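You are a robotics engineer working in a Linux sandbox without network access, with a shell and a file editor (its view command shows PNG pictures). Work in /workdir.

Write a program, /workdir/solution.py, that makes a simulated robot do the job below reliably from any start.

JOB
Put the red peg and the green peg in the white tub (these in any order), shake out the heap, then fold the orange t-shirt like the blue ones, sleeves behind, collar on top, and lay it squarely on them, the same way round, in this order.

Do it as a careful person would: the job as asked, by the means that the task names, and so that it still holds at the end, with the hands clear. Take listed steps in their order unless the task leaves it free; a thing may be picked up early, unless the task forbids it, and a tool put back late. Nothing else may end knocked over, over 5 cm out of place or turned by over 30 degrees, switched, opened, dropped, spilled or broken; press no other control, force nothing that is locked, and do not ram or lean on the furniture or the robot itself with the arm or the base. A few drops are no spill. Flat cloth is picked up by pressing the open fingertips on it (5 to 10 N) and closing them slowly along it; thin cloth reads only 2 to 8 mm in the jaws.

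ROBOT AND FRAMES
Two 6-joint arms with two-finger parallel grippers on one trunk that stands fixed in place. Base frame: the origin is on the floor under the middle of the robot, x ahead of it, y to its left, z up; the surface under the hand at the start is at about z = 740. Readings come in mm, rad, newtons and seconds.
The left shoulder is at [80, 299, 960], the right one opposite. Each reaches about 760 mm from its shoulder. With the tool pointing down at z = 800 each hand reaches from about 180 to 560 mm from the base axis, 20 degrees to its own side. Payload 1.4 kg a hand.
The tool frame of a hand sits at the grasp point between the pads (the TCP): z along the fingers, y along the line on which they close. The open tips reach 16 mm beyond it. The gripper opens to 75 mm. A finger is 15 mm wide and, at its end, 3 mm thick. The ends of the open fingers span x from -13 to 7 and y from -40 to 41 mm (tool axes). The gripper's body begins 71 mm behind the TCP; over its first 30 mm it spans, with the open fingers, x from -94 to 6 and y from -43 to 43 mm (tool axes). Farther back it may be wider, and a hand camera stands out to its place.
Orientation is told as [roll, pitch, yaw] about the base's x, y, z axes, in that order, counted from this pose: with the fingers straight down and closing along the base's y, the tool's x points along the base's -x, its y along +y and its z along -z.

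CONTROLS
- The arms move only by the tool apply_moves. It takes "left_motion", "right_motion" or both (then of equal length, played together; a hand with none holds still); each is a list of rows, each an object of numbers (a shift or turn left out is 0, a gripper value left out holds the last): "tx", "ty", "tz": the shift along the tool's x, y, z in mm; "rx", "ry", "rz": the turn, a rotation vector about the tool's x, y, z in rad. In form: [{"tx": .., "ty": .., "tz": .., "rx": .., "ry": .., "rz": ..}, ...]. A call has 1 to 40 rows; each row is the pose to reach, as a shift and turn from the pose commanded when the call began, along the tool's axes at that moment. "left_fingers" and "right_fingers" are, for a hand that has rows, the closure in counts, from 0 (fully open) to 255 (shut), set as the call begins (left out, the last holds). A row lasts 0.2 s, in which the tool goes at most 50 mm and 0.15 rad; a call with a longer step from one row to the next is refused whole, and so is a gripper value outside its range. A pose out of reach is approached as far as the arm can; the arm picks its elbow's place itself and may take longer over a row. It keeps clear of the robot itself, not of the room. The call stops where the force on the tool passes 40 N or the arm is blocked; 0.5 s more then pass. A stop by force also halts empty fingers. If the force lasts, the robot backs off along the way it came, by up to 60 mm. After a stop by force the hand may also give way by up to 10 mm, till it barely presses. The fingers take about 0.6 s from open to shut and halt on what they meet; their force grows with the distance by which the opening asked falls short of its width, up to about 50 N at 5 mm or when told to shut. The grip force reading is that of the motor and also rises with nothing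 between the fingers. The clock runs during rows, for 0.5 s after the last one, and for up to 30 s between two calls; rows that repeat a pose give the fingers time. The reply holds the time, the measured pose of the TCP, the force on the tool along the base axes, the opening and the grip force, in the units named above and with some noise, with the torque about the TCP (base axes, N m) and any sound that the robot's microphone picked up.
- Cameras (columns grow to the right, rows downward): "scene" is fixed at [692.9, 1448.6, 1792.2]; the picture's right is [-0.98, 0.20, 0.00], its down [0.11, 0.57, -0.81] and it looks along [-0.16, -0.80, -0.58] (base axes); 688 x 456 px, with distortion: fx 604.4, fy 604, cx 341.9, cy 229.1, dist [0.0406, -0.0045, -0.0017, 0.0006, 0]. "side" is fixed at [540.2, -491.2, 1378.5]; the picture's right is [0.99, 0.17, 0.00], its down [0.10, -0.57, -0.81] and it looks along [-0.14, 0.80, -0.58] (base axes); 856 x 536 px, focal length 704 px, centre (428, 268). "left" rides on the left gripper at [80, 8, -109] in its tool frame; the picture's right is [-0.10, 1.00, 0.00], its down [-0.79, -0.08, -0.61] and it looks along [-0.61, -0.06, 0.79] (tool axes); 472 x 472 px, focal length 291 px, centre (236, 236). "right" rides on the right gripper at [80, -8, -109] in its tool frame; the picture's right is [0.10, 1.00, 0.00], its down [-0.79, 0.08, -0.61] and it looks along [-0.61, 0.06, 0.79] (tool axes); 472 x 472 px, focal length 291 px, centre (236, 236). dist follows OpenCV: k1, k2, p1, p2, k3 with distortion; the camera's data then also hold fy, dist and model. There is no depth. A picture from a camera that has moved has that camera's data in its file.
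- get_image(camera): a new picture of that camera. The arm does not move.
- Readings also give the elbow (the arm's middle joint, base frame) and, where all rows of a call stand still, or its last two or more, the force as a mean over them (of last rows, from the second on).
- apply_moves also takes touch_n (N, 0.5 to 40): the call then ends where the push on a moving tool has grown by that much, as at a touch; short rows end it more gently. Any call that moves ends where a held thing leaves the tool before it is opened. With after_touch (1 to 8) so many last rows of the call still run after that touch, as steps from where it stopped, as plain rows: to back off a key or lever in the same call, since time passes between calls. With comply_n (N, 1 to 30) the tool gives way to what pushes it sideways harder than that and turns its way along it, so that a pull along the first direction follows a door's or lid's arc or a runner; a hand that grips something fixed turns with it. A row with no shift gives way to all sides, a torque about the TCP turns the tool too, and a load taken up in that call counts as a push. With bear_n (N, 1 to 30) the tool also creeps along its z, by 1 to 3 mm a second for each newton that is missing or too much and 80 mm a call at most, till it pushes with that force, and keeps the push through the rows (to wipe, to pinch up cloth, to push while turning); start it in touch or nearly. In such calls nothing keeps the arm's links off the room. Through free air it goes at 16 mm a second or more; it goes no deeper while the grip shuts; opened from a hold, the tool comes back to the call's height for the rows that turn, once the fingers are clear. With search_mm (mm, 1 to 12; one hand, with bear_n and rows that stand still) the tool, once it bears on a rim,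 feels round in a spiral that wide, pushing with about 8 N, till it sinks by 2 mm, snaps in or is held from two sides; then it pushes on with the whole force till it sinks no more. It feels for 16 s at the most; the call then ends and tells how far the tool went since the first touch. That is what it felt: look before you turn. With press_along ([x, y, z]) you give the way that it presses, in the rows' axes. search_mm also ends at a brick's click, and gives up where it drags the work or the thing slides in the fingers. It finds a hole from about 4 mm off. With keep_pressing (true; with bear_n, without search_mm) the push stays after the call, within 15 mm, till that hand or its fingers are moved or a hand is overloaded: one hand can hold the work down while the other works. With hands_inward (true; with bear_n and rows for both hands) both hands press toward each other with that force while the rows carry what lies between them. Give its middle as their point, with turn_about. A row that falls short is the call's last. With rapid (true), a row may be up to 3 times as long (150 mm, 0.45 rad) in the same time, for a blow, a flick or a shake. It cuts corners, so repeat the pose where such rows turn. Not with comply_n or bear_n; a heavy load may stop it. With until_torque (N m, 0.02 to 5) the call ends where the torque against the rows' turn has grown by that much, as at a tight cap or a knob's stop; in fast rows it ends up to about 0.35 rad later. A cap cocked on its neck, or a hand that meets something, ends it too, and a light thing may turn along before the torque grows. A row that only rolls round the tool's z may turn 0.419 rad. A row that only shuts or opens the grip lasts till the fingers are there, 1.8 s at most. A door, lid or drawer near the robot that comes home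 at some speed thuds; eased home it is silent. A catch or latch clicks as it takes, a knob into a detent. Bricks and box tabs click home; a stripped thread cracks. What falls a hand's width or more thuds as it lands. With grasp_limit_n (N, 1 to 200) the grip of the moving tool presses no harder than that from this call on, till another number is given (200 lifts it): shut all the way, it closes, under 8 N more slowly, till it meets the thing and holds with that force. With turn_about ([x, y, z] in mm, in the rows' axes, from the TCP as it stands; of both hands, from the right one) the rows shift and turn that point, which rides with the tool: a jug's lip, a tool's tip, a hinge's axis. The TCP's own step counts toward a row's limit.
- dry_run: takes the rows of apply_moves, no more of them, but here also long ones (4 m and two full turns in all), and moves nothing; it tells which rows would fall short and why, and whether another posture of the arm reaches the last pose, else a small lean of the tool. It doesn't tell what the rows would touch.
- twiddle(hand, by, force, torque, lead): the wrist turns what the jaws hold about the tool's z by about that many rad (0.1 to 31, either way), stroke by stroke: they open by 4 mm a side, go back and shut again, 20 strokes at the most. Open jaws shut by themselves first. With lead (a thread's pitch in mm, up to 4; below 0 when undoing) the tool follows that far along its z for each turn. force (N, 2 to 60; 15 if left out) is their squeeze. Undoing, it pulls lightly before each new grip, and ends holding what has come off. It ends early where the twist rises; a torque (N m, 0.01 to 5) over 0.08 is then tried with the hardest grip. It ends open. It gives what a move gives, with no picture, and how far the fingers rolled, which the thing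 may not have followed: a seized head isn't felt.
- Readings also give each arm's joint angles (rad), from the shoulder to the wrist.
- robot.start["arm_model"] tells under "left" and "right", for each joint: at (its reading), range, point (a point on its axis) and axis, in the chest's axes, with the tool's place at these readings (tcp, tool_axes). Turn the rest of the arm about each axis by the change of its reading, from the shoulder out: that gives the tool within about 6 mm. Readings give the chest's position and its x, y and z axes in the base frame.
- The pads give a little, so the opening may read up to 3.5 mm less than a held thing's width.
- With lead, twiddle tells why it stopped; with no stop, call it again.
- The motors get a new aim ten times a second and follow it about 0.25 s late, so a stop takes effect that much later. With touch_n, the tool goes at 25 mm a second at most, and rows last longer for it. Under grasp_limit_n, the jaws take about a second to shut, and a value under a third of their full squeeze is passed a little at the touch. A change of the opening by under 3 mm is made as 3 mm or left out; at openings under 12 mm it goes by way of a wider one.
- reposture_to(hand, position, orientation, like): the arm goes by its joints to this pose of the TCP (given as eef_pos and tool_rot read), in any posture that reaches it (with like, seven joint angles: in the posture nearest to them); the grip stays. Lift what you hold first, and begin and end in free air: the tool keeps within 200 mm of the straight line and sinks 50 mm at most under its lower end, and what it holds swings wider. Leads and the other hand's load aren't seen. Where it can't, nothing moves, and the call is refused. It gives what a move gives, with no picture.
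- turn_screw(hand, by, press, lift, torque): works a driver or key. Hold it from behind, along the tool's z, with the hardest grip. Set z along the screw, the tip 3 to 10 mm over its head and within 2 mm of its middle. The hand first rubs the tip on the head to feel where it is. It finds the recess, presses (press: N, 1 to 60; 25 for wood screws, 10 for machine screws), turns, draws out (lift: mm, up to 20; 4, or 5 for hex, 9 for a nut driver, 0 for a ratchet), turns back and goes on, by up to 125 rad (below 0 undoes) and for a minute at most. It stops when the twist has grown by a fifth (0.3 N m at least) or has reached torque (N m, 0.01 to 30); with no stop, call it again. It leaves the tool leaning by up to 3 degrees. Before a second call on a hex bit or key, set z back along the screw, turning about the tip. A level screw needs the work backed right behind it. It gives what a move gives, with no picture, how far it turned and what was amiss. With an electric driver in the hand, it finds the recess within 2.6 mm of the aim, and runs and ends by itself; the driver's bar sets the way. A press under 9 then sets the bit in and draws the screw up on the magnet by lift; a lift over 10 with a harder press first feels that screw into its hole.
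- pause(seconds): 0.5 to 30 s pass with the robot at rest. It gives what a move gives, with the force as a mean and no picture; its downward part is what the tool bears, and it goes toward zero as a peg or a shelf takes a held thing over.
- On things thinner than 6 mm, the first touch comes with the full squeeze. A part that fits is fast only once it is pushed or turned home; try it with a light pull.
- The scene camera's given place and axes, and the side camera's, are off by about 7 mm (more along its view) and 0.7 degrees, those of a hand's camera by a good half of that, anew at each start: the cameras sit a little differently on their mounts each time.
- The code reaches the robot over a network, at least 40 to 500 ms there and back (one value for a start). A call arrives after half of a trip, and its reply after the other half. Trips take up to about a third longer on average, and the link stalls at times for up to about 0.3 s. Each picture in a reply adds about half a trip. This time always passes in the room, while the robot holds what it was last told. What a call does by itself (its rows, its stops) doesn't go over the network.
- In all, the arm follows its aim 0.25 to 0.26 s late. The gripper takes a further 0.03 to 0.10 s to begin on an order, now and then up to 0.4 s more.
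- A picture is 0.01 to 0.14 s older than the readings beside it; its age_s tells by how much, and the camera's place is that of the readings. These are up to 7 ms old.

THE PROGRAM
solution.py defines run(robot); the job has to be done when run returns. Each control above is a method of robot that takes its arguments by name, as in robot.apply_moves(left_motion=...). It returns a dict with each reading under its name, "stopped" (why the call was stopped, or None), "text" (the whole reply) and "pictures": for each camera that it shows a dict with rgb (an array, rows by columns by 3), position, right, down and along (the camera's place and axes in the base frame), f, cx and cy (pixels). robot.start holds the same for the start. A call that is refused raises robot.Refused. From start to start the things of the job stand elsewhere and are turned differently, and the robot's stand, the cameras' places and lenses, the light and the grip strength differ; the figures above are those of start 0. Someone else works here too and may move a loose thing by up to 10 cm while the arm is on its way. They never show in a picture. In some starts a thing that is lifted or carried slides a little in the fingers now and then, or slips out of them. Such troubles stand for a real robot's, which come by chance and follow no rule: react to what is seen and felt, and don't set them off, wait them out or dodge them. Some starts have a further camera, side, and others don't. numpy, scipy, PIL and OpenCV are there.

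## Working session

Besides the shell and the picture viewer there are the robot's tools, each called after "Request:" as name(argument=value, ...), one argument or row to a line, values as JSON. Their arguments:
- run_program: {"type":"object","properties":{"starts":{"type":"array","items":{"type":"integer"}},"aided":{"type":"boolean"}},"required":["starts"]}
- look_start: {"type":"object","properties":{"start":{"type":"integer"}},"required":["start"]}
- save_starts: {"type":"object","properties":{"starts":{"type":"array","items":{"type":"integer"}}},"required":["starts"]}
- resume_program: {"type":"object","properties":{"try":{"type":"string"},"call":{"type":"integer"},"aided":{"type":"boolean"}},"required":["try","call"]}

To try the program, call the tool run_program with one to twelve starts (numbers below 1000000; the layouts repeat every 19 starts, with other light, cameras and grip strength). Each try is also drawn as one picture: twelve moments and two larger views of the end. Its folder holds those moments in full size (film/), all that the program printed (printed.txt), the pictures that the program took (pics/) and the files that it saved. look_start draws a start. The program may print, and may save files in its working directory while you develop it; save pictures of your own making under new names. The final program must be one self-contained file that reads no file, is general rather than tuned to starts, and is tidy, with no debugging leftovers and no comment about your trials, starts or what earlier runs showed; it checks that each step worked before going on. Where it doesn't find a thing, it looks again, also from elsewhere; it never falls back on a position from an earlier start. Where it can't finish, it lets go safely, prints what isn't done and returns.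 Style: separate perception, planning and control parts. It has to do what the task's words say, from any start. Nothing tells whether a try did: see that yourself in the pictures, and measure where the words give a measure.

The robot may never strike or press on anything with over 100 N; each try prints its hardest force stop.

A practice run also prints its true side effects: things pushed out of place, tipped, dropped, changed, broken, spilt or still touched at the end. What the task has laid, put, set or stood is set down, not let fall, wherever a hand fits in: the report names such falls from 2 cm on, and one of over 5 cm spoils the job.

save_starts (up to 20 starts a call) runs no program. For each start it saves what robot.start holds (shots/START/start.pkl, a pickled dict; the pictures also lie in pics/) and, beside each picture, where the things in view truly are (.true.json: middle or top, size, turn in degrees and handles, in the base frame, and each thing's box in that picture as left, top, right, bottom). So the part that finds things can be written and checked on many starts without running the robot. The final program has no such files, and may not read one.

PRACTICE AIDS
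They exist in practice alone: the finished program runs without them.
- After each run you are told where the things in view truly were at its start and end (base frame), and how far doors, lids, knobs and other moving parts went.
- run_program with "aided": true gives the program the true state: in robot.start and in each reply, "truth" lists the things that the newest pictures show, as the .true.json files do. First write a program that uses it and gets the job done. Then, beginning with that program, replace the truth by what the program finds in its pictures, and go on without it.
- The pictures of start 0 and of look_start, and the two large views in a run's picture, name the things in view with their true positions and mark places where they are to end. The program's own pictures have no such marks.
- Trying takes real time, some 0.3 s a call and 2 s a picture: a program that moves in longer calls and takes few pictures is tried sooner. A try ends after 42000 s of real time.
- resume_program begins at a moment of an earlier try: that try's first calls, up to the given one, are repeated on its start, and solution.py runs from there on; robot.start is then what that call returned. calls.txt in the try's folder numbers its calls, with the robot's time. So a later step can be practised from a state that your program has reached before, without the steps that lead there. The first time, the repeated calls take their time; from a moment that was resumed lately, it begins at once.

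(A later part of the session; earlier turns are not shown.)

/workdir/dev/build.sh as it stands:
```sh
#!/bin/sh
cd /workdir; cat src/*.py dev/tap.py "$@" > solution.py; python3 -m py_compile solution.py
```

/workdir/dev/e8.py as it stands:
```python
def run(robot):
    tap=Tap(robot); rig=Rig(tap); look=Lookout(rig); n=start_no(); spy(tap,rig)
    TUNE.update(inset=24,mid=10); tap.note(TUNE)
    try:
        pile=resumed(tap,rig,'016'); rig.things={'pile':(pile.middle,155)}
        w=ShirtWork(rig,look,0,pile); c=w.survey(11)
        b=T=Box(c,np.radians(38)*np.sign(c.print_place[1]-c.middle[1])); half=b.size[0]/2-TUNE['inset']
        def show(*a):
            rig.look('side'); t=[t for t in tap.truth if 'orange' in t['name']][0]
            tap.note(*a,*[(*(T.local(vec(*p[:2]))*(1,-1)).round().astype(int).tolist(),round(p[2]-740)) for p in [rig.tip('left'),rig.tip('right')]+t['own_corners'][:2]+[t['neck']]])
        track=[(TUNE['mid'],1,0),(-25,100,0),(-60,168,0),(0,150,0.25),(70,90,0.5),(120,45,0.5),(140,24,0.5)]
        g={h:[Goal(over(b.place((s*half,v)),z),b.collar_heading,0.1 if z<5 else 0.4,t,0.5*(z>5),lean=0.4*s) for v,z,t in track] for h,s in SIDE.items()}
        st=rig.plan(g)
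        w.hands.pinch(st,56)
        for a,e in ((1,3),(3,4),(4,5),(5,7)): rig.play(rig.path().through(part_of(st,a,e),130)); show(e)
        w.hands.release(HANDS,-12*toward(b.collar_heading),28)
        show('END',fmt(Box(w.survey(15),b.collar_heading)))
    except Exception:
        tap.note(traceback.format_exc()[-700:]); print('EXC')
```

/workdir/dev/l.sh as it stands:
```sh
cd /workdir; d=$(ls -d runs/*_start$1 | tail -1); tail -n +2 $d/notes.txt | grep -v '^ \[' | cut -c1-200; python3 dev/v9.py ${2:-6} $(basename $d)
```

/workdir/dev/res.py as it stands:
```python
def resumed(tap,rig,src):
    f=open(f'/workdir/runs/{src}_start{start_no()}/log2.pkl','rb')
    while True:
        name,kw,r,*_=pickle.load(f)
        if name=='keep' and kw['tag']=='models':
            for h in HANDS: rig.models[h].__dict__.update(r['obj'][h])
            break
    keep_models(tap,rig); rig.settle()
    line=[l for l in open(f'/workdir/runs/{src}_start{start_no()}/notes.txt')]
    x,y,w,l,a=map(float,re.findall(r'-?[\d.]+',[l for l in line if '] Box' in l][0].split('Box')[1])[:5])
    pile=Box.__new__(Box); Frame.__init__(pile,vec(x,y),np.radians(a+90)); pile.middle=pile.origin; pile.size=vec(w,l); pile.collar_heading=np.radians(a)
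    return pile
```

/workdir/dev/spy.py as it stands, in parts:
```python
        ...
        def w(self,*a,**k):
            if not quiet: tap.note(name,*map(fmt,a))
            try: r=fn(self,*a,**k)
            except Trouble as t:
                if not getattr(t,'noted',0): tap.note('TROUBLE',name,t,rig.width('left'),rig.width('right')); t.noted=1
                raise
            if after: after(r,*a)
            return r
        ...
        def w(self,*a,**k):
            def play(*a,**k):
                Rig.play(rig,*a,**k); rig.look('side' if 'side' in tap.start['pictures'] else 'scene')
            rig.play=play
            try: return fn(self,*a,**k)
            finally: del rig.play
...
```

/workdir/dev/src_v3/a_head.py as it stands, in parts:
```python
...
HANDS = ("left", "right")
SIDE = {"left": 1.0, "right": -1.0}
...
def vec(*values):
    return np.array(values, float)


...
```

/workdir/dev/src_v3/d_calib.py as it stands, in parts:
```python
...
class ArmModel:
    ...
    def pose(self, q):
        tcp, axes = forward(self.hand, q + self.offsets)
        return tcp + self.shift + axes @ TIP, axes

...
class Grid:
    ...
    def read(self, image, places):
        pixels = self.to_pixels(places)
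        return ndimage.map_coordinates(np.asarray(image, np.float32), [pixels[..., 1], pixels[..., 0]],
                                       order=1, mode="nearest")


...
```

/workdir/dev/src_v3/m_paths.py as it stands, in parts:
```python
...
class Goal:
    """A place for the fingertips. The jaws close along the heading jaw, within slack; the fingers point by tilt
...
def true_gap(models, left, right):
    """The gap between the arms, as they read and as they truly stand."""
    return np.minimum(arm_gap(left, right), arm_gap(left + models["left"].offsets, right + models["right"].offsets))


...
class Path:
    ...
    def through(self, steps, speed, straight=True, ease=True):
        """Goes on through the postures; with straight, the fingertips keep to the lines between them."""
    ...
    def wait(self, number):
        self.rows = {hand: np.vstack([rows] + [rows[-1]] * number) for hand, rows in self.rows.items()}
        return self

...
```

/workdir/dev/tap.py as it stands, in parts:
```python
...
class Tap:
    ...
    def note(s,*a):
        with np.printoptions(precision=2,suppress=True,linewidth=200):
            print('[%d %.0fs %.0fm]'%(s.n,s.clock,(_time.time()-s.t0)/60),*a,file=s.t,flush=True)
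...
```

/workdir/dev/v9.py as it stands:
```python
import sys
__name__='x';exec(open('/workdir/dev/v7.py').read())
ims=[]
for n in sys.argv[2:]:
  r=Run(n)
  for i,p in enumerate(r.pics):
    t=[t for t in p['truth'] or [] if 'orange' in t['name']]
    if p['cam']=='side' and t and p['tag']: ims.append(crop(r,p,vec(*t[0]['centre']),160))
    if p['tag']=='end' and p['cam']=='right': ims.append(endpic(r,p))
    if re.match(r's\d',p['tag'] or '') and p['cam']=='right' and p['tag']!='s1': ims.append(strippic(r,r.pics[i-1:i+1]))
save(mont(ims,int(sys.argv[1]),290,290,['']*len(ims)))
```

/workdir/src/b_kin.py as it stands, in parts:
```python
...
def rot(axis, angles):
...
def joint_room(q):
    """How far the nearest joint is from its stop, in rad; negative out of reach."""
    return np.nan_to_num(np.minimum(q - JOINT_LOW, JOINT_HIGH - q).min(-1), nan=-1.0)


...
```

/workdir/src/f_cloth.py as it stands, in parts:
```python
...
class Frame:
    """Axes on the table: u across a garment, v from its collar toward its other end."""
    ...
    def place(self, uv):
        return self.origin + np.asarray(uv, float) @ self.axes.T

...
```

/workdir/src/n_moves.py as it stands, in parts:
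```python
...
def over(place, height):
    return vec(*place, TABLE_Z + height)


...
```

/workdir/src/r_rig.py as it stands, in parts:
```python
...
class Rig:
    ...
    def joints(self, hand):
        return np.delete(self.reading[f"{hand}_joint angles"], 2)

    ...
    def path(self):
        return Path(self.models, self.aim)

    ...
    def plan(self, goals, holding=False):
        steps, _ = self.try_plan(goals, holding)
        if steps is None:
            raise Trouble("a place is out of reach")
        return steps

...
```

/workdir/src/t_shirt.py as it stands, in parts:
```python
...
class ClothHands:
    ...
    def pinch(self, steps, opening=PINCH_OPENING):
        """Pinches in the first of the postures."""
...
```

Request:
resume_program(
  try="016_start39",
  call=101,
  aided=true,
)

```text
start 39: the program ran to its end; ended at 207 s after 20 calls; force stops 0; side effects: none; picture: runs/019_start39/film.png
truly, at the start (base frame, mm): red peg middle [465.0, 284.0, 748.0], turned -111.0 degrees; peg tub top [515.0, 426.0, 744.0], turned -75.0 degrees; green peg middle [572.0, 292.0, 748.0], turned -123.0 degrees; orange t-shirt middle [598.0, -9.0, 769.0], its own corners (two of the hem, then the upper outer ends) [[635.0, -25.0, 741.0], [584.0, -28.0, 741.0], [483.0, -28.0, 741.0], [639.0, 50.0, 741.0]], the middle of its top edge [576.0, -17.0, 789.0], 20% lying open; white tub middle [515.0, 426.0, 763.0], turned -75.0 degrees
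truly, at the end (base frame, mm): red peg middle [511.0, 449.0, 752.0], turned -159.0 degrees; peg tub top [519.0, 433.0, 744.0], turned -70.0 degrees; green peg middle [525.0, 419.0, 752.0], turned -160.0 degrees; orange t-shirt middle [424.0, 75.0, 756.0], its own corners (two of the hem, then the upper outer ends) [[439.0, 98.0, 741.0], [421.0, 29.0, 741.0], [474.0, 44.0, 747.0], [462.0, 42.0, 741.0]], the middle of its top edge [519.0, 17.0, 742.0], 29% lying open
```

```bash
/workdir/dev/l.sh 39
```

```text
[5 183s 0m] S1 Cloth(686 sun) (0.48, 769.0)
[7 191s 1m]   pinched ('l', [507, 92], 'jaw', 147, 'w', 6.4) ('r', [435, 1], 'jaw', 142, 'w', 7.8)
[9 193s 2m] 3 (58, 57, 156) (-58, 57, 163) (18, -36, 2) (-50, -5, 2) (-13, 148, 2)
[11 194s 2m] 4 (60, 0, 142) (-61, -1, 144) (18, -36, 2) (-50, -5, 2) (-6, 115, 2)
[13 196s 3m] 5 (58, -72, 83) (-61, -72, 90) (18, -36, 1) (-50, -7, 1) (-3, 101, 2)
[15 198s 4m] 7 (59, -142, 21) (-59, -140, 24) (20, -67, 1) (-45, -38, 1) (6, 45, 2)
[19 205s 4m] S2 Cloth(394 sun) (0.29, 787.0)
[20 205s 4m] END Box([439.  66.] [201. 217.] -30 over 19 fill 0.91) (14, -234, 464) (-289, 7, 466) (20, -67, 1) (-45, -38, 1) (7, 46, 2)
```

View /workdir/view/a.png

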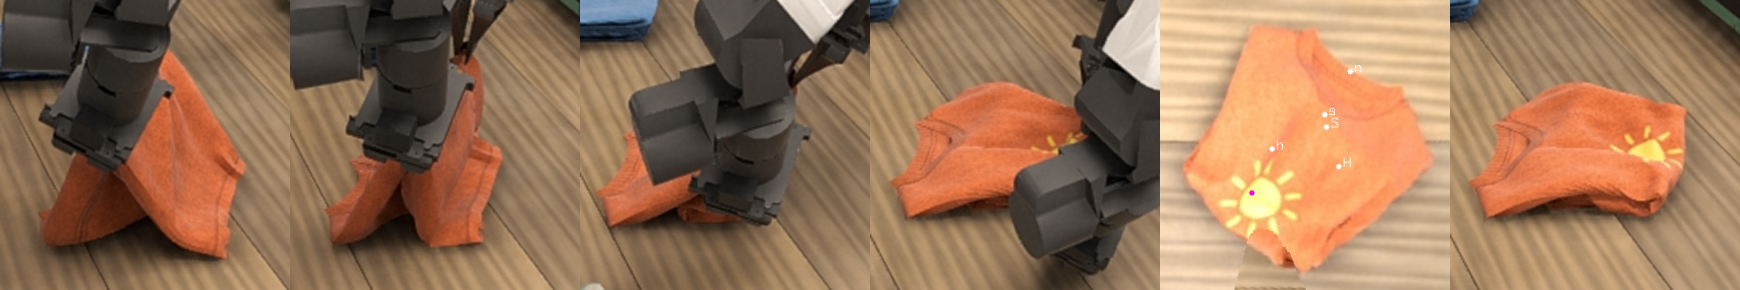

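```bash
cd /workdir && python3 - <<'E'
s=open('dev/e8.py').read()
s=s[:s.index("        track=")]+'''        g={h:[Goal(over(b.place((s*half,10)),1),b.collar_heading,0.1,lean=0.3*s)] for h,s in SIDE.items()}
        st=rig.plan(g); w.hands.pinch(st,56)
        A={h:rig.models[h].pose(st[h][0])[1] for h in HANDS}; tap.note([A[h][:2,2]@b.axes for h in HANDS])
        T=Frame(vec(450,0),np.pi/2)
        def go(lean,yaw,sep=2*half,z=245,sp=130):
            q={}
            for h,s in SIDE.items():
                ax=rot(2,-s*np.radians(yaw))@rot(0,-s*np.radians(lean))@rot(2,-b.collar_heading)@A[h]
                q[h]=rig.models[h].joints(over(T.place((s*sep/2,0)),z),ax)[None]
            ok=[joint_room(q[h])[0] for h in HANDS],true_gap(rig.models,q['left'],q['right'])[0]
            if min(ok[0])<0.02 or ok[1]<0: tap.note('skip',lean,yaw,ok); return
            rig.play(rig.path().through(q,sp).wait(1)); show(lean,yaw)
        for a in ((10,0),(35,0),(60,0),(60,35),(60,-35),(60,0,60),(10,0)): go(*a)
'''+s[s.index("    except Exc"):]
open('dev/e9.py','w').write(s)
E
dev/build.sh dev/spy.py dev/res.py dev/e9.py
```

```text
(no output)
```

Request:
resume_program(
  try="016_start44",
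  call=92,
  aided=true,
)

```text
start 44: the program ran to its end; ended at 166 s after 19 calls; force stops 0; side effects: child tee is still touched; picture: runs/020_start44/film.png
truly, at the start (base frame, mm): red peg middle [483.0, 269.0, 748.0], turned -86.0 degrees; peg tub top [505.0, 418.0, 744.0], turned -72.0 degrees; green peg middle [539.0, 270.0, 748.0], turned -81.0 degrees; orange t-shirt middle [582.0, -11.0, 767.0], its own corners (two of the hem, then the upper outer ends) [[598.0, -42.0, 745.0], [603.0, -15.0, 741.0], [671.0, 49.0, 741.0], [486.0, -34.0, 742.0]], the middle of its top edge [570.0, 34.0, 743.0], 22% lying open; white tub middle [505.0, 418.0, 763.0], turned -72.0 degrees
truly, at the end (base frame, mm): red peg middle [500.0, 431.0, 752.0], turned 20.0 degrees; peg tub top [513.0, 414.0, 744.0], turned -70.0 degrees; green peg middle [511.0, 400.0, 752.0], turned -173.0 degrees; orange t-shirt middle [454.0, 9.0, 892.0], its own corners (two of the hem, then the upper outer ends) [[445.0, 54.0, 792.0], [448.0, -49.0, 784.0], [449.0, 52.0, 837.0], [460.0, 3.0, 818.0]], the middle of its top edge [470.0, 3.0, 786.0], 10% lying open; folded blue t-shirt middle [466.0, -367.0, 771.0], turned -82.0 degrees; folded blue t-shirt middle [480.0, -369.0, 750.0], turned -85.0 degrees; white tub middle [513.0, 414.0, 763.0], turned -70.0 degrees; checked towel middle [737.0, 301.0, 765.0], its own corners [[777.0, 392.0, 741.0], [727.0, 292.0, 741.0], [696.0, 199.0, 741.0], [822.0, 328.0, 741.0]], 23% lying open
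```

```bash
/workdir/dev/l.sh 44 4
```

```text
[5 148s 0m] S1 Cloth(665 sun) (0.49, 768.0)
[7 154s 1m]   pinched ('l', [437, 1], 'jaw', 38, 'w', 5.3) ('r', [511, -94], 'jaw', -148, 'w', 6.2)
[7 154s 1m] [array([-0.38,  0.  ]), array([ 0.38, -0.04])]
[9 157s 2m] 10 0 (62, 1, 242) (-61, -1, 236) (55, -9, 52) (-21, 9, 41) (4, 21, 46)
[11 159s 2m] 35 0 (59, 1, 240) (-59, -1, 240) (25, -19, 60) (-29, 11, 57) (-10, 22, 58)
[13 160s 2m] 60 0 (56, -1, 245) (-56, -2, 247) (23, -12, 73) (-38, 16, 71) (-12, 27, 70)
[13 160s 2m] skip 60 35 ([np.float64(-1.0), np.float64(-1.0)], np.float64(nan))
[15 162s 3m] 60 -35 (55, -4, 241) (-56, -4, 241) (34, 3, 66) (-42, 10, 60) (-3, 30, 62)
[17 164s 3m] 60 0 (30, 1, 242) (-32, 2, 243) (26, -5, 68) (-40, 12, 65) (-5, 25, 64)
[19 166s 3m] 10 0 (61, 0, 242) (-62, -2, 243) (55, -6, 52) (-49, -1, 44) (3, 21, 47)
```

View /workdir/view/a.png

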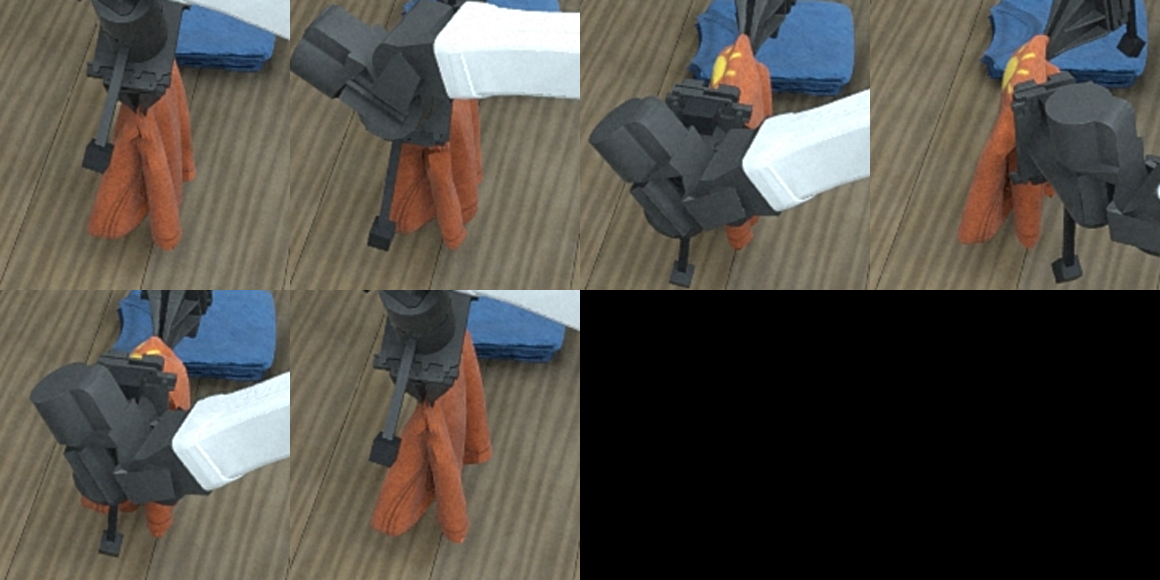

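```bash
cd /workdir && wc -l src/*.py dev/*.py | tail -80 && cat src/a_head.py src/b_kin.py src/m_paths.py
```

```text
   158 src/r_rig.py
   126 src/s_job.py
   196 src/t_shirt.py
   128 dev/ba.py
    20 dev/c0.py
    32 dev/c1.py
    23 dev/e1.py
    18 dev/e2.py
    38 dev/e3.py
    85 dev/e4.py
    20 dev/e5.py
    23 dev/e6.py
    39 dev/e7.py
    19 dev/e8.py
    25 dev/e9.py
     9 dev/ed.py
    66 dev/fake.py
    16 dev/kin0.py
    15 dev/mont.py
    12 dev/res.py
    27 dev/rig0.py
    40 dev/rod.py
    53 dev/spy.py
    15 dev/sum.py
    30 dev/t1.py
    25 dev/t10.py
    17 dev/t11.py
    19 dev/t12.py
    22 dev/t13.py
     7 dev/t14.py
    35 dev/t15.py
    15 dev/t16.py
    23 dev/t17.py
    14 dev/t18.py
    17 dev/t19.py
    25 dev/t2.py
    25 dev/t20.py
    12 dev/t21.py
    11 dev/t22.py
     8 dev/t23.py
    22 dev/t24.py
    14 dev/t25.py
     9 dev/t26.py
    14 dev/t27.py
     9 dev/t28.py
    14 dev/t29.py
    12 dev/t3.py
    11 dev/t30.py
    28 dev/t31.py
     5 dev/t32.py
     6 dev/t33.py
     7 dev/t34.py
    10 dev/t35.py
     8 dev/t36.py
    11 dev/t37.py
    18 dev/t38.py
    12 dev/t39.py
    18 dev/t4.py
    14 dev/t40.py
    11 dev/t41.py
    17 dev/t42.py
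    14 dev/t43.py
    13 dev/t44.py
    14 dev/t45.py
    20 dev/t5.py
    19 dev/t6.py
    16 dev/t7.py
    13 dev/t8.py
    20 dev/t9.py
    31 dev/tap.py
    19 dev/v1.py
    13 dev/v2.py
    24 dev/v3.py
    20 dev/v4.py
    20 dev/v5.py
    15 dev/v6.py
    26 dev/v7.py
    11 dev/v8.py
    11 dev/v9.py
  3315 total
import collections
import functools
import itertools
import re

import cv2
import numpy as np
from scipy import ndimage, optimize
from scipy.spatial.transform import Rotation

HANDS = ("left", "right")
SIDE = {"left": 1.0, "right": -1.0}
OTHER = {"left": "right", "right": "left"}
UP = np.array([0.0, 0.0, 1.0])
TOOL_DOWN = np.diag([-1.0, 1.0, -1.0])
Spot = collections.namedtuple("Spot", "middle heading")


def vec(*values):
    return np.array(values, float)


def unit(v):
    return np.asarray(v, float) / (np.linalg.norm(v) + 1e-12)


def turn(rotvec):
    return cv2.Rodrigues(np.asarray(rotvec, float))[0]


def rotvec_of(matrix):
    return Rotation.from_matrix(matrix).as_rotvec()


def wrap(angle):
    return (angle + np.pi) % (2 * np.pi) - np.pi


def heading_of(v):
    return np.arctan2(v[1], v[0])


def toward(heading):
    return vec(np.cos(heading), np.sin(heading))


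def blend(at, marks, rows):
    """Rows interpolated between those given at the marks."""
    return np.stack([np.interp(at, marks, column) for column in np.transpose(rows)], -1)


# ---------------------------------------------------------------- arm geometry (all of it takes stacks of poses)
BASE = {hand: vec(60.0, 300.0 * SIDE[hand], 960.0) for hand in HANDS}
SHOULDER_OUT, UPPER_ARM, FOREARM, FOREARM_RISE, WRIST_LINK = 20.0, 264.0, 245.0, 60.0, 74.0
WRIST_TO_TCP = vec(44.0, 0.0, 166.3)
TOOL_AHEAD = np.array([[0.0, 0.0, 1.0], [0.0, 1.0, 0.0], [-1.0, 0.0, 0.0]])
JOINT_LOW = vec(-2.58, -1.535, 0.42, -1.535, 0.035, -2.059)
JOINT_HIGH = vec(3.01, 2.059, 3.054, 1.535, 3.106, 2.059)
ARM_RADII = (45, 45, 45, 48, 56, 48, 45, 45, 45, 45, 45, 36, 42)
HAND_SPHERES = np.array([[-3, -18, 0, 16], [-3, 18, 0, 16], [-12, -26, -42, 24], [-12, 26, -42, 24],
                         [-20, -22, -85, 30], [-20, 22, -85, 30], [-68, -22, -85, 30], [-68, 22, -85, 30],
                         [-44, 0, -125, 34], [25, 0, -125, 14], [55, 0, -120, 14], [85, 0, -115, 22]], float)


def rot(axis, angles):
    matrix = np.zeros(np.shape(angles) + (3, 3))
    i, j = (axis + 1) % 3, (axis + 2) % 3
    matrix[..., axis, axis] = 1
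    matrix[..., i, i] = matrix[..., j, j] = np.cos(angles)
    matrix[..., j, i] = np.sin(angles)
    matrix[..., i, j] = -matrix[..., j, i]
    return matrix


def flat_turn(angles):
    return rot(2, angles)[..., :2, :2]


def attitude(jaw, lean=0.0, tilt=0.0):
    """Tool axes: the jaws close along a line with the heading jaw that rises by tilt; the fingers lean about it."""
    return rot(2, jaw - np.pi / 2) @ rot(0, tilt) @ rot(1, -lean) @ TOOL_DOWN


def links(hand, q):
    """The shoulder, elbow, wrist bend, wrist centre, wrist motor and TCP, and the tool's axes."""
    s = SIDE[hand]
    q = np.moveaxis(q, -1, 0)
    heading = rot(2, -s * q[0])
    fore = heading @ rot(1, q[1] + q[2] - np.pi / 2)
    last = fore @ rot(1, q[3])
    axes = last @ rot(2, s * (q[4] - np.pi / 2)) @ rot(0, -s * q[5]) @ TOOL_AHEAD
    shoulder = BASE[hand] + heading[..., 0] * SHOULDER_OUT
    elbow = shoulder + (heading @ rot(1, q[1]))[..., 2] * UPPER_ARM
    bend = elbow + fore @ vec(FOREARM, 0, FOREARM_RISE)
    wrist = bend + last[..., 0] * WRIST_LINK
    return (shoulder, elbow, bend, wrist, wrist + last[..., 2] * 70, wrist + axes @ WRIST_TO_TCP), axes


def forward(hand, q):
    points, axes = links(hand, q)
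    return points[-1], axes


def inverse(hand, pos, axes):
    """Joint angles for a tool pose; they hold NaN where the wrist lies beyond the arm's length."""
    s = SIDE[hand]
    x, y, z = np.moveaxis(pos - axes @ WRIST_TO_TCP - BASE[hand], -1, 0)
    heading = np.arctan2(y, x)
    local = rot(2, -heading) @ axes @ TOOL_AHEAD.T
    pitch = np.arctan2(-local[..., 2, 0], local[..., 0, 0])
    swing = np.arcsin(np.clip(local[..., 1, 0], -1, 1))
    roll = np.arctan2(-local[..., 1, 2], local[..., 1, 1])
    out = np.hypot(x, y) - SHOULDER_OUT - WRIST_LINK * np.cos(pitch)
    rise = z + WRIST_LINK * np.sin(pitch)
    fore = np.hypot(FOREARM, FOREARM_RISE)
    cos_bend = (out ** 2 + rise ** 2 - UPPER_ARM ** 2 - fore ** 2) / (2 * UPPER_ARM * fore)
    bend = np.arccos(np.where(np.abs(cos_bend) > 1, np.nan, cos_bend))
    shoulder = np.arctan2(out, rise) - np.arctan2(fore * np.sin(bend), UPPER_ARM + fore * cos_bend)
    elbow = bend + np.arctan2(FOREARM_RISE, FOREARM)
    return np.stack([-s * heading, shoulder, elbow, pitch - shoulder - elbow + np.pi / 2,
                     np.pi / 2 + s * swing, -s * roll], -1)


def joint_room(q):
    """How far the nearest joint is from its stop, in rad; negative out of reach."""
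    return np.nan_to_num(np.minimum(q - JOINT_LOW, JOINT_HIGH - q).min(-1), nan=-1.0)


def hull_spheres(hand, q):
    """Centres and radii of spheres that enclose the arm, from the shoulder outward."""
    (shoulder, elbow, bend, wrist, motor, tcp), axes = links(hand, q)
    chain = [*np.linspace(shoulder, elbow, 5), *(np.linspace(elbow, bend, 6)[1:] + 15 * UP), bend, wrist, motor]
    gripper = tcp[..., None, :] + HAND_SPHERES[:, :3] @ np.swapaxes(axes, -1, -2)
    return np.concatenate([np.stack(chain, -2), gripper], -2), np.r_[ARM_RADII, HAND_SPHERES[:, 3]]


def arm_gap(q_left, q_right):
    (a, radii), (b, _) = hull_spheres("left", q_left), hull_spheres("right", q_right)
    squares = (a ** 2).sum(-1)[..., None] + (b ** 2).sum(-1)[..., None, :] - 2 * a @ np.swapaxes(b, -1, -2)
    return (np.sqrt(np.abs(squares)) - radii[:, None] - radii).min((-1, -2))


# ---------------------------------------------------------------- planning: postures and paths
KEEP_OUT = np.array([[[-100, -442, 780], [217, 442, 920]], [[-100, -45, 858], [45, 45, 2000]],
                     [[880, -2000, 0], [2000, 2000, 2500]], [[550, -2000, 1480], [2000, 2000, 2500]]], float)
HAND_CORNERS = np.array([[x, side * y, z] for x, y, z in ((-94, 43, -71), (-15, 62, -55), (108, 25, -98))
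                         for side in (-1, 1)], float)
ARM_GAP, THING_HEIGHT = 8.0, 45.0
LEANS = np.radians(np.arange(-60.0, 106.0, 7.5))
ROW_TIME, ROW_SHIFT, ROW_TURN, RAPID_LOAD = 0.2, 49.0, 0.147, 2.75
QUICK, STEADY, GENTLE = 450.0, 250.0, 110.0


class Trouble(Exception):
    """A step could not be planned or did not go as planned."""


class Goal:
    """A place for the fingertips. The jaws close along the heading jaw, within slack; the fingers point by tilt
    toward that heading, within sway. With an offset (tool axes), the place is meant for that point of the hand."""

    def __init__(self, point, jaw, slack=0.0, tilt=0.0, sway=0.0, lean=0.0, offset=(0, 0, 0)):
        self.point, self.offset, self.lean = vec(*point), vec(*offset), lean
        self.jaw, self.slack, self.tilt, self.sway = jaw, slack, tilt, sway


def room_gap(hand, q):
    """The least distance from the arm to the trunk, the wall and the shelf."""
    centres, radii = hull_spheres(hand, q)
    centres = centres[..., 4:, None, :]
    outside = np.maximum(np.maximum(KEEP_OUT[:, 0] - centres, centres - KEEP_OUT[:, 1]), 0)
    return (np.linalg.norm(outside, axis=-1).min(-1) - radii[4:]).min(-1)


def floor_gap(model, q, things=()):
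    """The least height of the gripper's body and camera over the table, or over things (middle, radius) on it."""
    tip, axes = model.pose(q)
    corners = tip[..., None, :] + (HAND_CORNERS - TIP) @ np.swapaxes(axes, -1, -2)
    heights = corners[..., 2] - TABLE_Z
    for middle, radius in things:
        heights = heights - THING_HEIGHT * (np.linalg.norm(corners[..., :2] - middle, axis=-1) < radius)
    return heights.min(-1)


def natural_jaw(hand, point):
    return heading_of(vec(*point[:2]) - BASE[hand][:2]) + np.pi / 2


def spread_over(limit, step):
    return np.linspace(-limit, limit, 2 * int(np.ceil(limit / step)) + 1)


def postures(model, goal, flip, things):
    """Postures that reach a goal, with costs that favour upright ones with room around them."""
    choices = np.meshgrid(spread_over(goal.slack, 0.2), LEANS, spread_over(goal.sway, 0.25))
    slack, lean, sway = (values.ravel() for values in choices)
    axes = attitude(goal.jaw + flip + slack, lean, goal.tilt * np.cos(flip) + sway)
    q = model.joints(goal.point - axes @ goal.offset, axes)
    room = joint_room(q)
    cost = 2 * slack ** 2 + 0.6 * (lean - goal.lean * np.cos(flip)) ** 2 + 1.5 * sway ** 2 + 8 * np.maximum(0.12 - room, 0) ** 2
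    q, cost = q[room > 0.025], cost[room > 0.025]
    gap = np.minimum(room_gap(model.hand, q), room_gap(model.hand, q + model.offsets))
    gap = np.minimum(gap, floor_gap(model, q, things) - 6)
    cost += (np.maximum(16 - gap, 0) / 25) ** 2
    return q[gap > 3], cost[gap > 3]


def true_gap(models, left, right):
    """The gap between the arms, as they read and as they truly stand."""
    return np.minimum(arm_gap(left, right), arm_gap(left + models["left"].offsets, right + models["right"].offsets))


def best_pair(models, choices, before):
    """The cheapest pair of postures in which, and on the way to which, the arms stay clear of each other."""
    kept = {}
    for hand, (q, cost) in choices.items():
        if before is not None:
            changes = (q - before[hand])[:, 3:]
            untwisted = np.abs(changes[:, 2]) < 2.0
            q, cost = q[untwisted], (cost + 0.25 * (changes ** 2).sum(1))[untwisted]
        order = np.argsort(cost)[:130]
        kept[hand] = q[order], cost[order]
    (left, left_cost), (right, right_cost) = kept["left"], kept["right"]
    total = left_cost[:, None] + right_cost
    for some in np.split(np.argsort(total, axis=None), [12, 200, 1000, 3000, 6000])[:5]:
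        i, j = np.divmod(some, max(len(right), 1))
        clear = np.flatnonzero(arm_gap(left[i], right[j]) > ARM_GAP)[:150]
        for share in (1.0,) if before is None else (1.0, 0.67, 0.33):
            pair = [q if before is None else before[hand] + share * (q - before[hand])
                    for hand, q in zip(HANDS, (left[i[clear]], right[j[clear]]))]
            in_room = np.minimum(room_gap("left", pair[0]), room_gap("right", pair[1])) > -2
            clear = clear[in_room & (true_gap(models, *pair) > ARM_GAP * (1 if share == 1 else 0.4))]
        if len(clear):
            return {"left": left[i[clear[0]]], "right": right[j[clear[0]]]}, total.flat[some[clear[0]]]
    return None, np.inf


def plan(models, start, goals, holding=False, things=()):
    """Postures for each hand's goals, and their cost. Either jaw may lead, unless the hands are holding."""
    flips = {hand: (0.0, np.pi) for hand in goals}
    for hand in goals if holding else ():
        flips[hand] = (np.pi * (models[hand].pose(start[hand])[1][:2, 1] @ toward(goals[hand][0].jaw) < 0),)
    known = functools.cache(lambda hand, index, flip: postures(models[hand], goals[hand][index], flip, things))
    count = min(len(own) for own in goals.values())
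    best, least = None, np.inf
    for choice in itertools.product(*flips.values()):
        pairs, total = [start if holding else None], 0.0
        while len(pairs) <= count and total < least:
            choices = {hand: (start[hand][None], np.zeros(1)) for hand in HANDS}
            choices.update({hand: known(hand, len(pairs) - 1, flip) for hand, flip in zip(flips, choice)})
            pair, cost = best_pair(models, choices, pairs[-1])
            pairs, total = pairs + [pair], total + cost / count
        if total < least:
            best, least = {hand: np.array([pair[hand] for pair in pairs[1:]]) for hand in goals}, total
    return best, least


def part_of(steps, start, stop=None):
    return {hand: q[start:stop] for hand, q in steps.items()}


def row_load(hand, q):
    """The longest step between rows, as a share of what a plain row may take."""
    tcp, axes = forward(hand, q)
    turns = rotvec_of(np.swapaxes(axes[:-1], -1, -2) @ axes[1:])
    return max(np.linalg.norm(np.diff(tcp, axis=0), axis=1).max() / ROW_SHIFT,
               np.linalg.norm(turns, axis=1).max() / ROW_TURN)


class Path:
    """Joint angles of both arms, row by row, and the rows in which the hands press down or pull apart."""

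    def __init__(self, models, start):
        self.models = models
        self.rows = {hand: np.array([start[hand]]) for hand in HANDS}
        self.presses = {hand: {} for hand in HANDS}
        self.pulls = {0: 0.0}

    def through(self, steps, speed, straight=True, ease=True):
        """Goes on through the postures; with straight, the fingertips keep to the lines between them."""
        count = max(len(q) for q in steps.values())
        keys = {hand: np.vstack([rows[-1], steps.get(hand, [rows[-1]] * count)]) for hand, rows in self.rows.items()}
        tips = {hand: self.models[hand].pose(q)[0] for hand, q in keys.items()}
        legs = np.max([np.maximum(np.linalg.norm(np.diff(tips[hand], axis=0), axis=1),
                                  speed / 1.8 * np.abs(np.diff(keys[hand], axis=0)).max(1)) for hand in HANDS], 0)
        marks = np.r_[0, np.cumsum(legs + 1e-3)]
        for number in itertools.count(int(np.ceil(marks[-1] / speed / ROW_TIME))):
            time = np.linspace(0, 1, number + 1)
            way = marks[-1] * (time - ease * 0.1 * np.sin(2 * np.pi * time))
            rows = {hand: blend(way, marks, keys[hand]) for hand in HANDS}
            if straight:
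                rows = self.straightened(rows, {hand: blend(way, marks, tips[hand]) for hand in steps})
            if number > 80 or all(row_load(hand, q) < RAPID_LOAD for hand, q in rows.items()):
                self.rows = {hand: np.vstack([self.rows[hand], q[1:]]) for hand, q in rows.items()}
                return self

    def straightened(self, rows, tips):
        """Rows with the fingertips at the given points, save for giving way to the trunk and to each other."""
        for _ in range(3):
            rows = {**rows, **{hand: self.bent(hand, rows[hand], points) for hand, points in tips.items()}}
            crowding = np.maximum(2 - true_gap(self.models, rows["left"], rows["right"]), 0)
            nearness = {hand: np.maximum(1 - room_gap(hand, rows[hand]), 0) for hand in tips}
            if not crowding.any() and not np.any(list(nearness.values())):
                break
            wrists = {hand: links(hand, q)[0][3] for hand, q in rows.items()}
            for hand in tips:
                apart = (wrists[hand] - wrists[OTHER[hand]]) * (1, 1, 0)
                tips[hand] += 0.6 * crowding[:, None] * apart / np.linalg.norm(apart, axis=1, keepdims=True)
                tips[hand][:, 0] += nearness[hand]
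        return rows

    def bent(self, hand, q, tips):
        """The postures, changed a little so that the fingertips are at the given points."""
        ease = vec(1, 1, 1, 0.3, 0.3, 0)
        low, high = np.minimum(JOINT_LOW + 0.02, q.min(0)), np.maximum(JOINT_HIGH - 0.02, q.max(0))
        for _ in range(5):
            slopes = self.models[hand].slopes(q) * ease[:, None]
            miss = tips - self.models[hand].pose(q)[0]
            pull = np.linalg.solve(np.swapaxes(slopes, 1, 2) @ slopes + 300 * np.eye(3), miss[..., None])
            q = np.clip(q + ease * (slopes @ pull)[..., 0], low, high)
        return q

    def wait(self, number):
        self.rows = {hand: np.vstack([rows] + [rows[-1]] * number) for hand, rows in self.rows.items()}
        return self

    def press(self, hands, newtons, number):
        """Stays in place and presses. The push grows a little, as still rows would wait for the fingers."""
        for hand in hands:
            self.presses[hand].update({len(self.rows[hand]) + i: newtons + 0.1 * (i + 1) for i in range(number)})
        return self.wait(number)

    def pull(self, newtons):
        """The hands pull apart with this force by the present row."""
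        self.pulls[len(self.rows["left"]) - 1] = newtons
        return self

    def force(self, hand, index):
        here, there = (self.models[name].pose(self.rows[name][index])[0] for name in (hand, OTHER[hand]))
        pull = np.interp(index, list(self.pulls), list(self.pulls.values()))
        return pull * unit(here - there) - self.presses[hand].get(index, 0.0) * UP

    def crowding(self, way):
        """How much nearer than wanted a way (stops, hands, joints) comes to the room, the table or the other arm."""
        rows = np.vstack([np.linspace(a, b, 16) for a, b in itertools.pairwise(way)])
        gaps = [(true_gap(self.models, rows[:, 0], rows[:, 1]), 12)]
        for index, (hand, model) in enumerate(self.models.items()):
            q = rows[:, index]
            gaps += [(room_gap(hand, q), 10), (np.minimum(model.pose(q)[0][:, 2] - TABLE_Z, floor_gap(model, q)), 60)]
        return sum(max(min(wanted, gap[0] - 2, gap[-1] - 2) - gap.min(), 0) for gap, wanted in gaps)

    @staticmethod
    def ways(here, there):
        """The direct way, one arm after the other, and then ever wider detours."""
        moving = np.abs(there - here).max(1, keepdims=True) > 1e-6
        yield np.array([here, there])
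        yield np.array([here, [here[0], there[1]], there])
        yield np.array([here, [there[0], here[1]], there])
        chance = np.random.default_rng(0)
        for width in np.linspace(0.3, 1.5, 150):
            stops = here + np.sort(chance.random((2, 2, 1)), axis=0) * (there - here)
            detour = chance.normal((-0.1, -0.1, -0.15, 0, 0, 0), (0.15, 0.15, 0.2, 0.2, 0.25, 0.3), (2, 6))
            stops = np.where(moving, np.clip(stops + width * detour, JOINT_LOW + 0.03, JOINT_HIGH - 0.03), stops)
            yield np.array([here, *stops, there])

    def travel(self, steps, speed=QUICK):
        """Goes to the first of the postures through free air, by the first way that is clear."""
        here = np.array([self.rows[hand][-1] for hand in HANDS])
        there = np.array([steps[hand][0] if hand in steps else self.rows[hand][-1] for hand in HANDS])
        best, least = None, 10.0
        for way in self.ways(here, there):
            crowding = self.crowding(way)
            if crowding < least:
                best, least = way, crowding
            if least == 0:
                break
        if best is None:
            raise Trouble("no clear way for the arms")
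        return self.through({hand: best[1:, HANDS.index(hand)] for hand in steps}, speed, straight=False)
```

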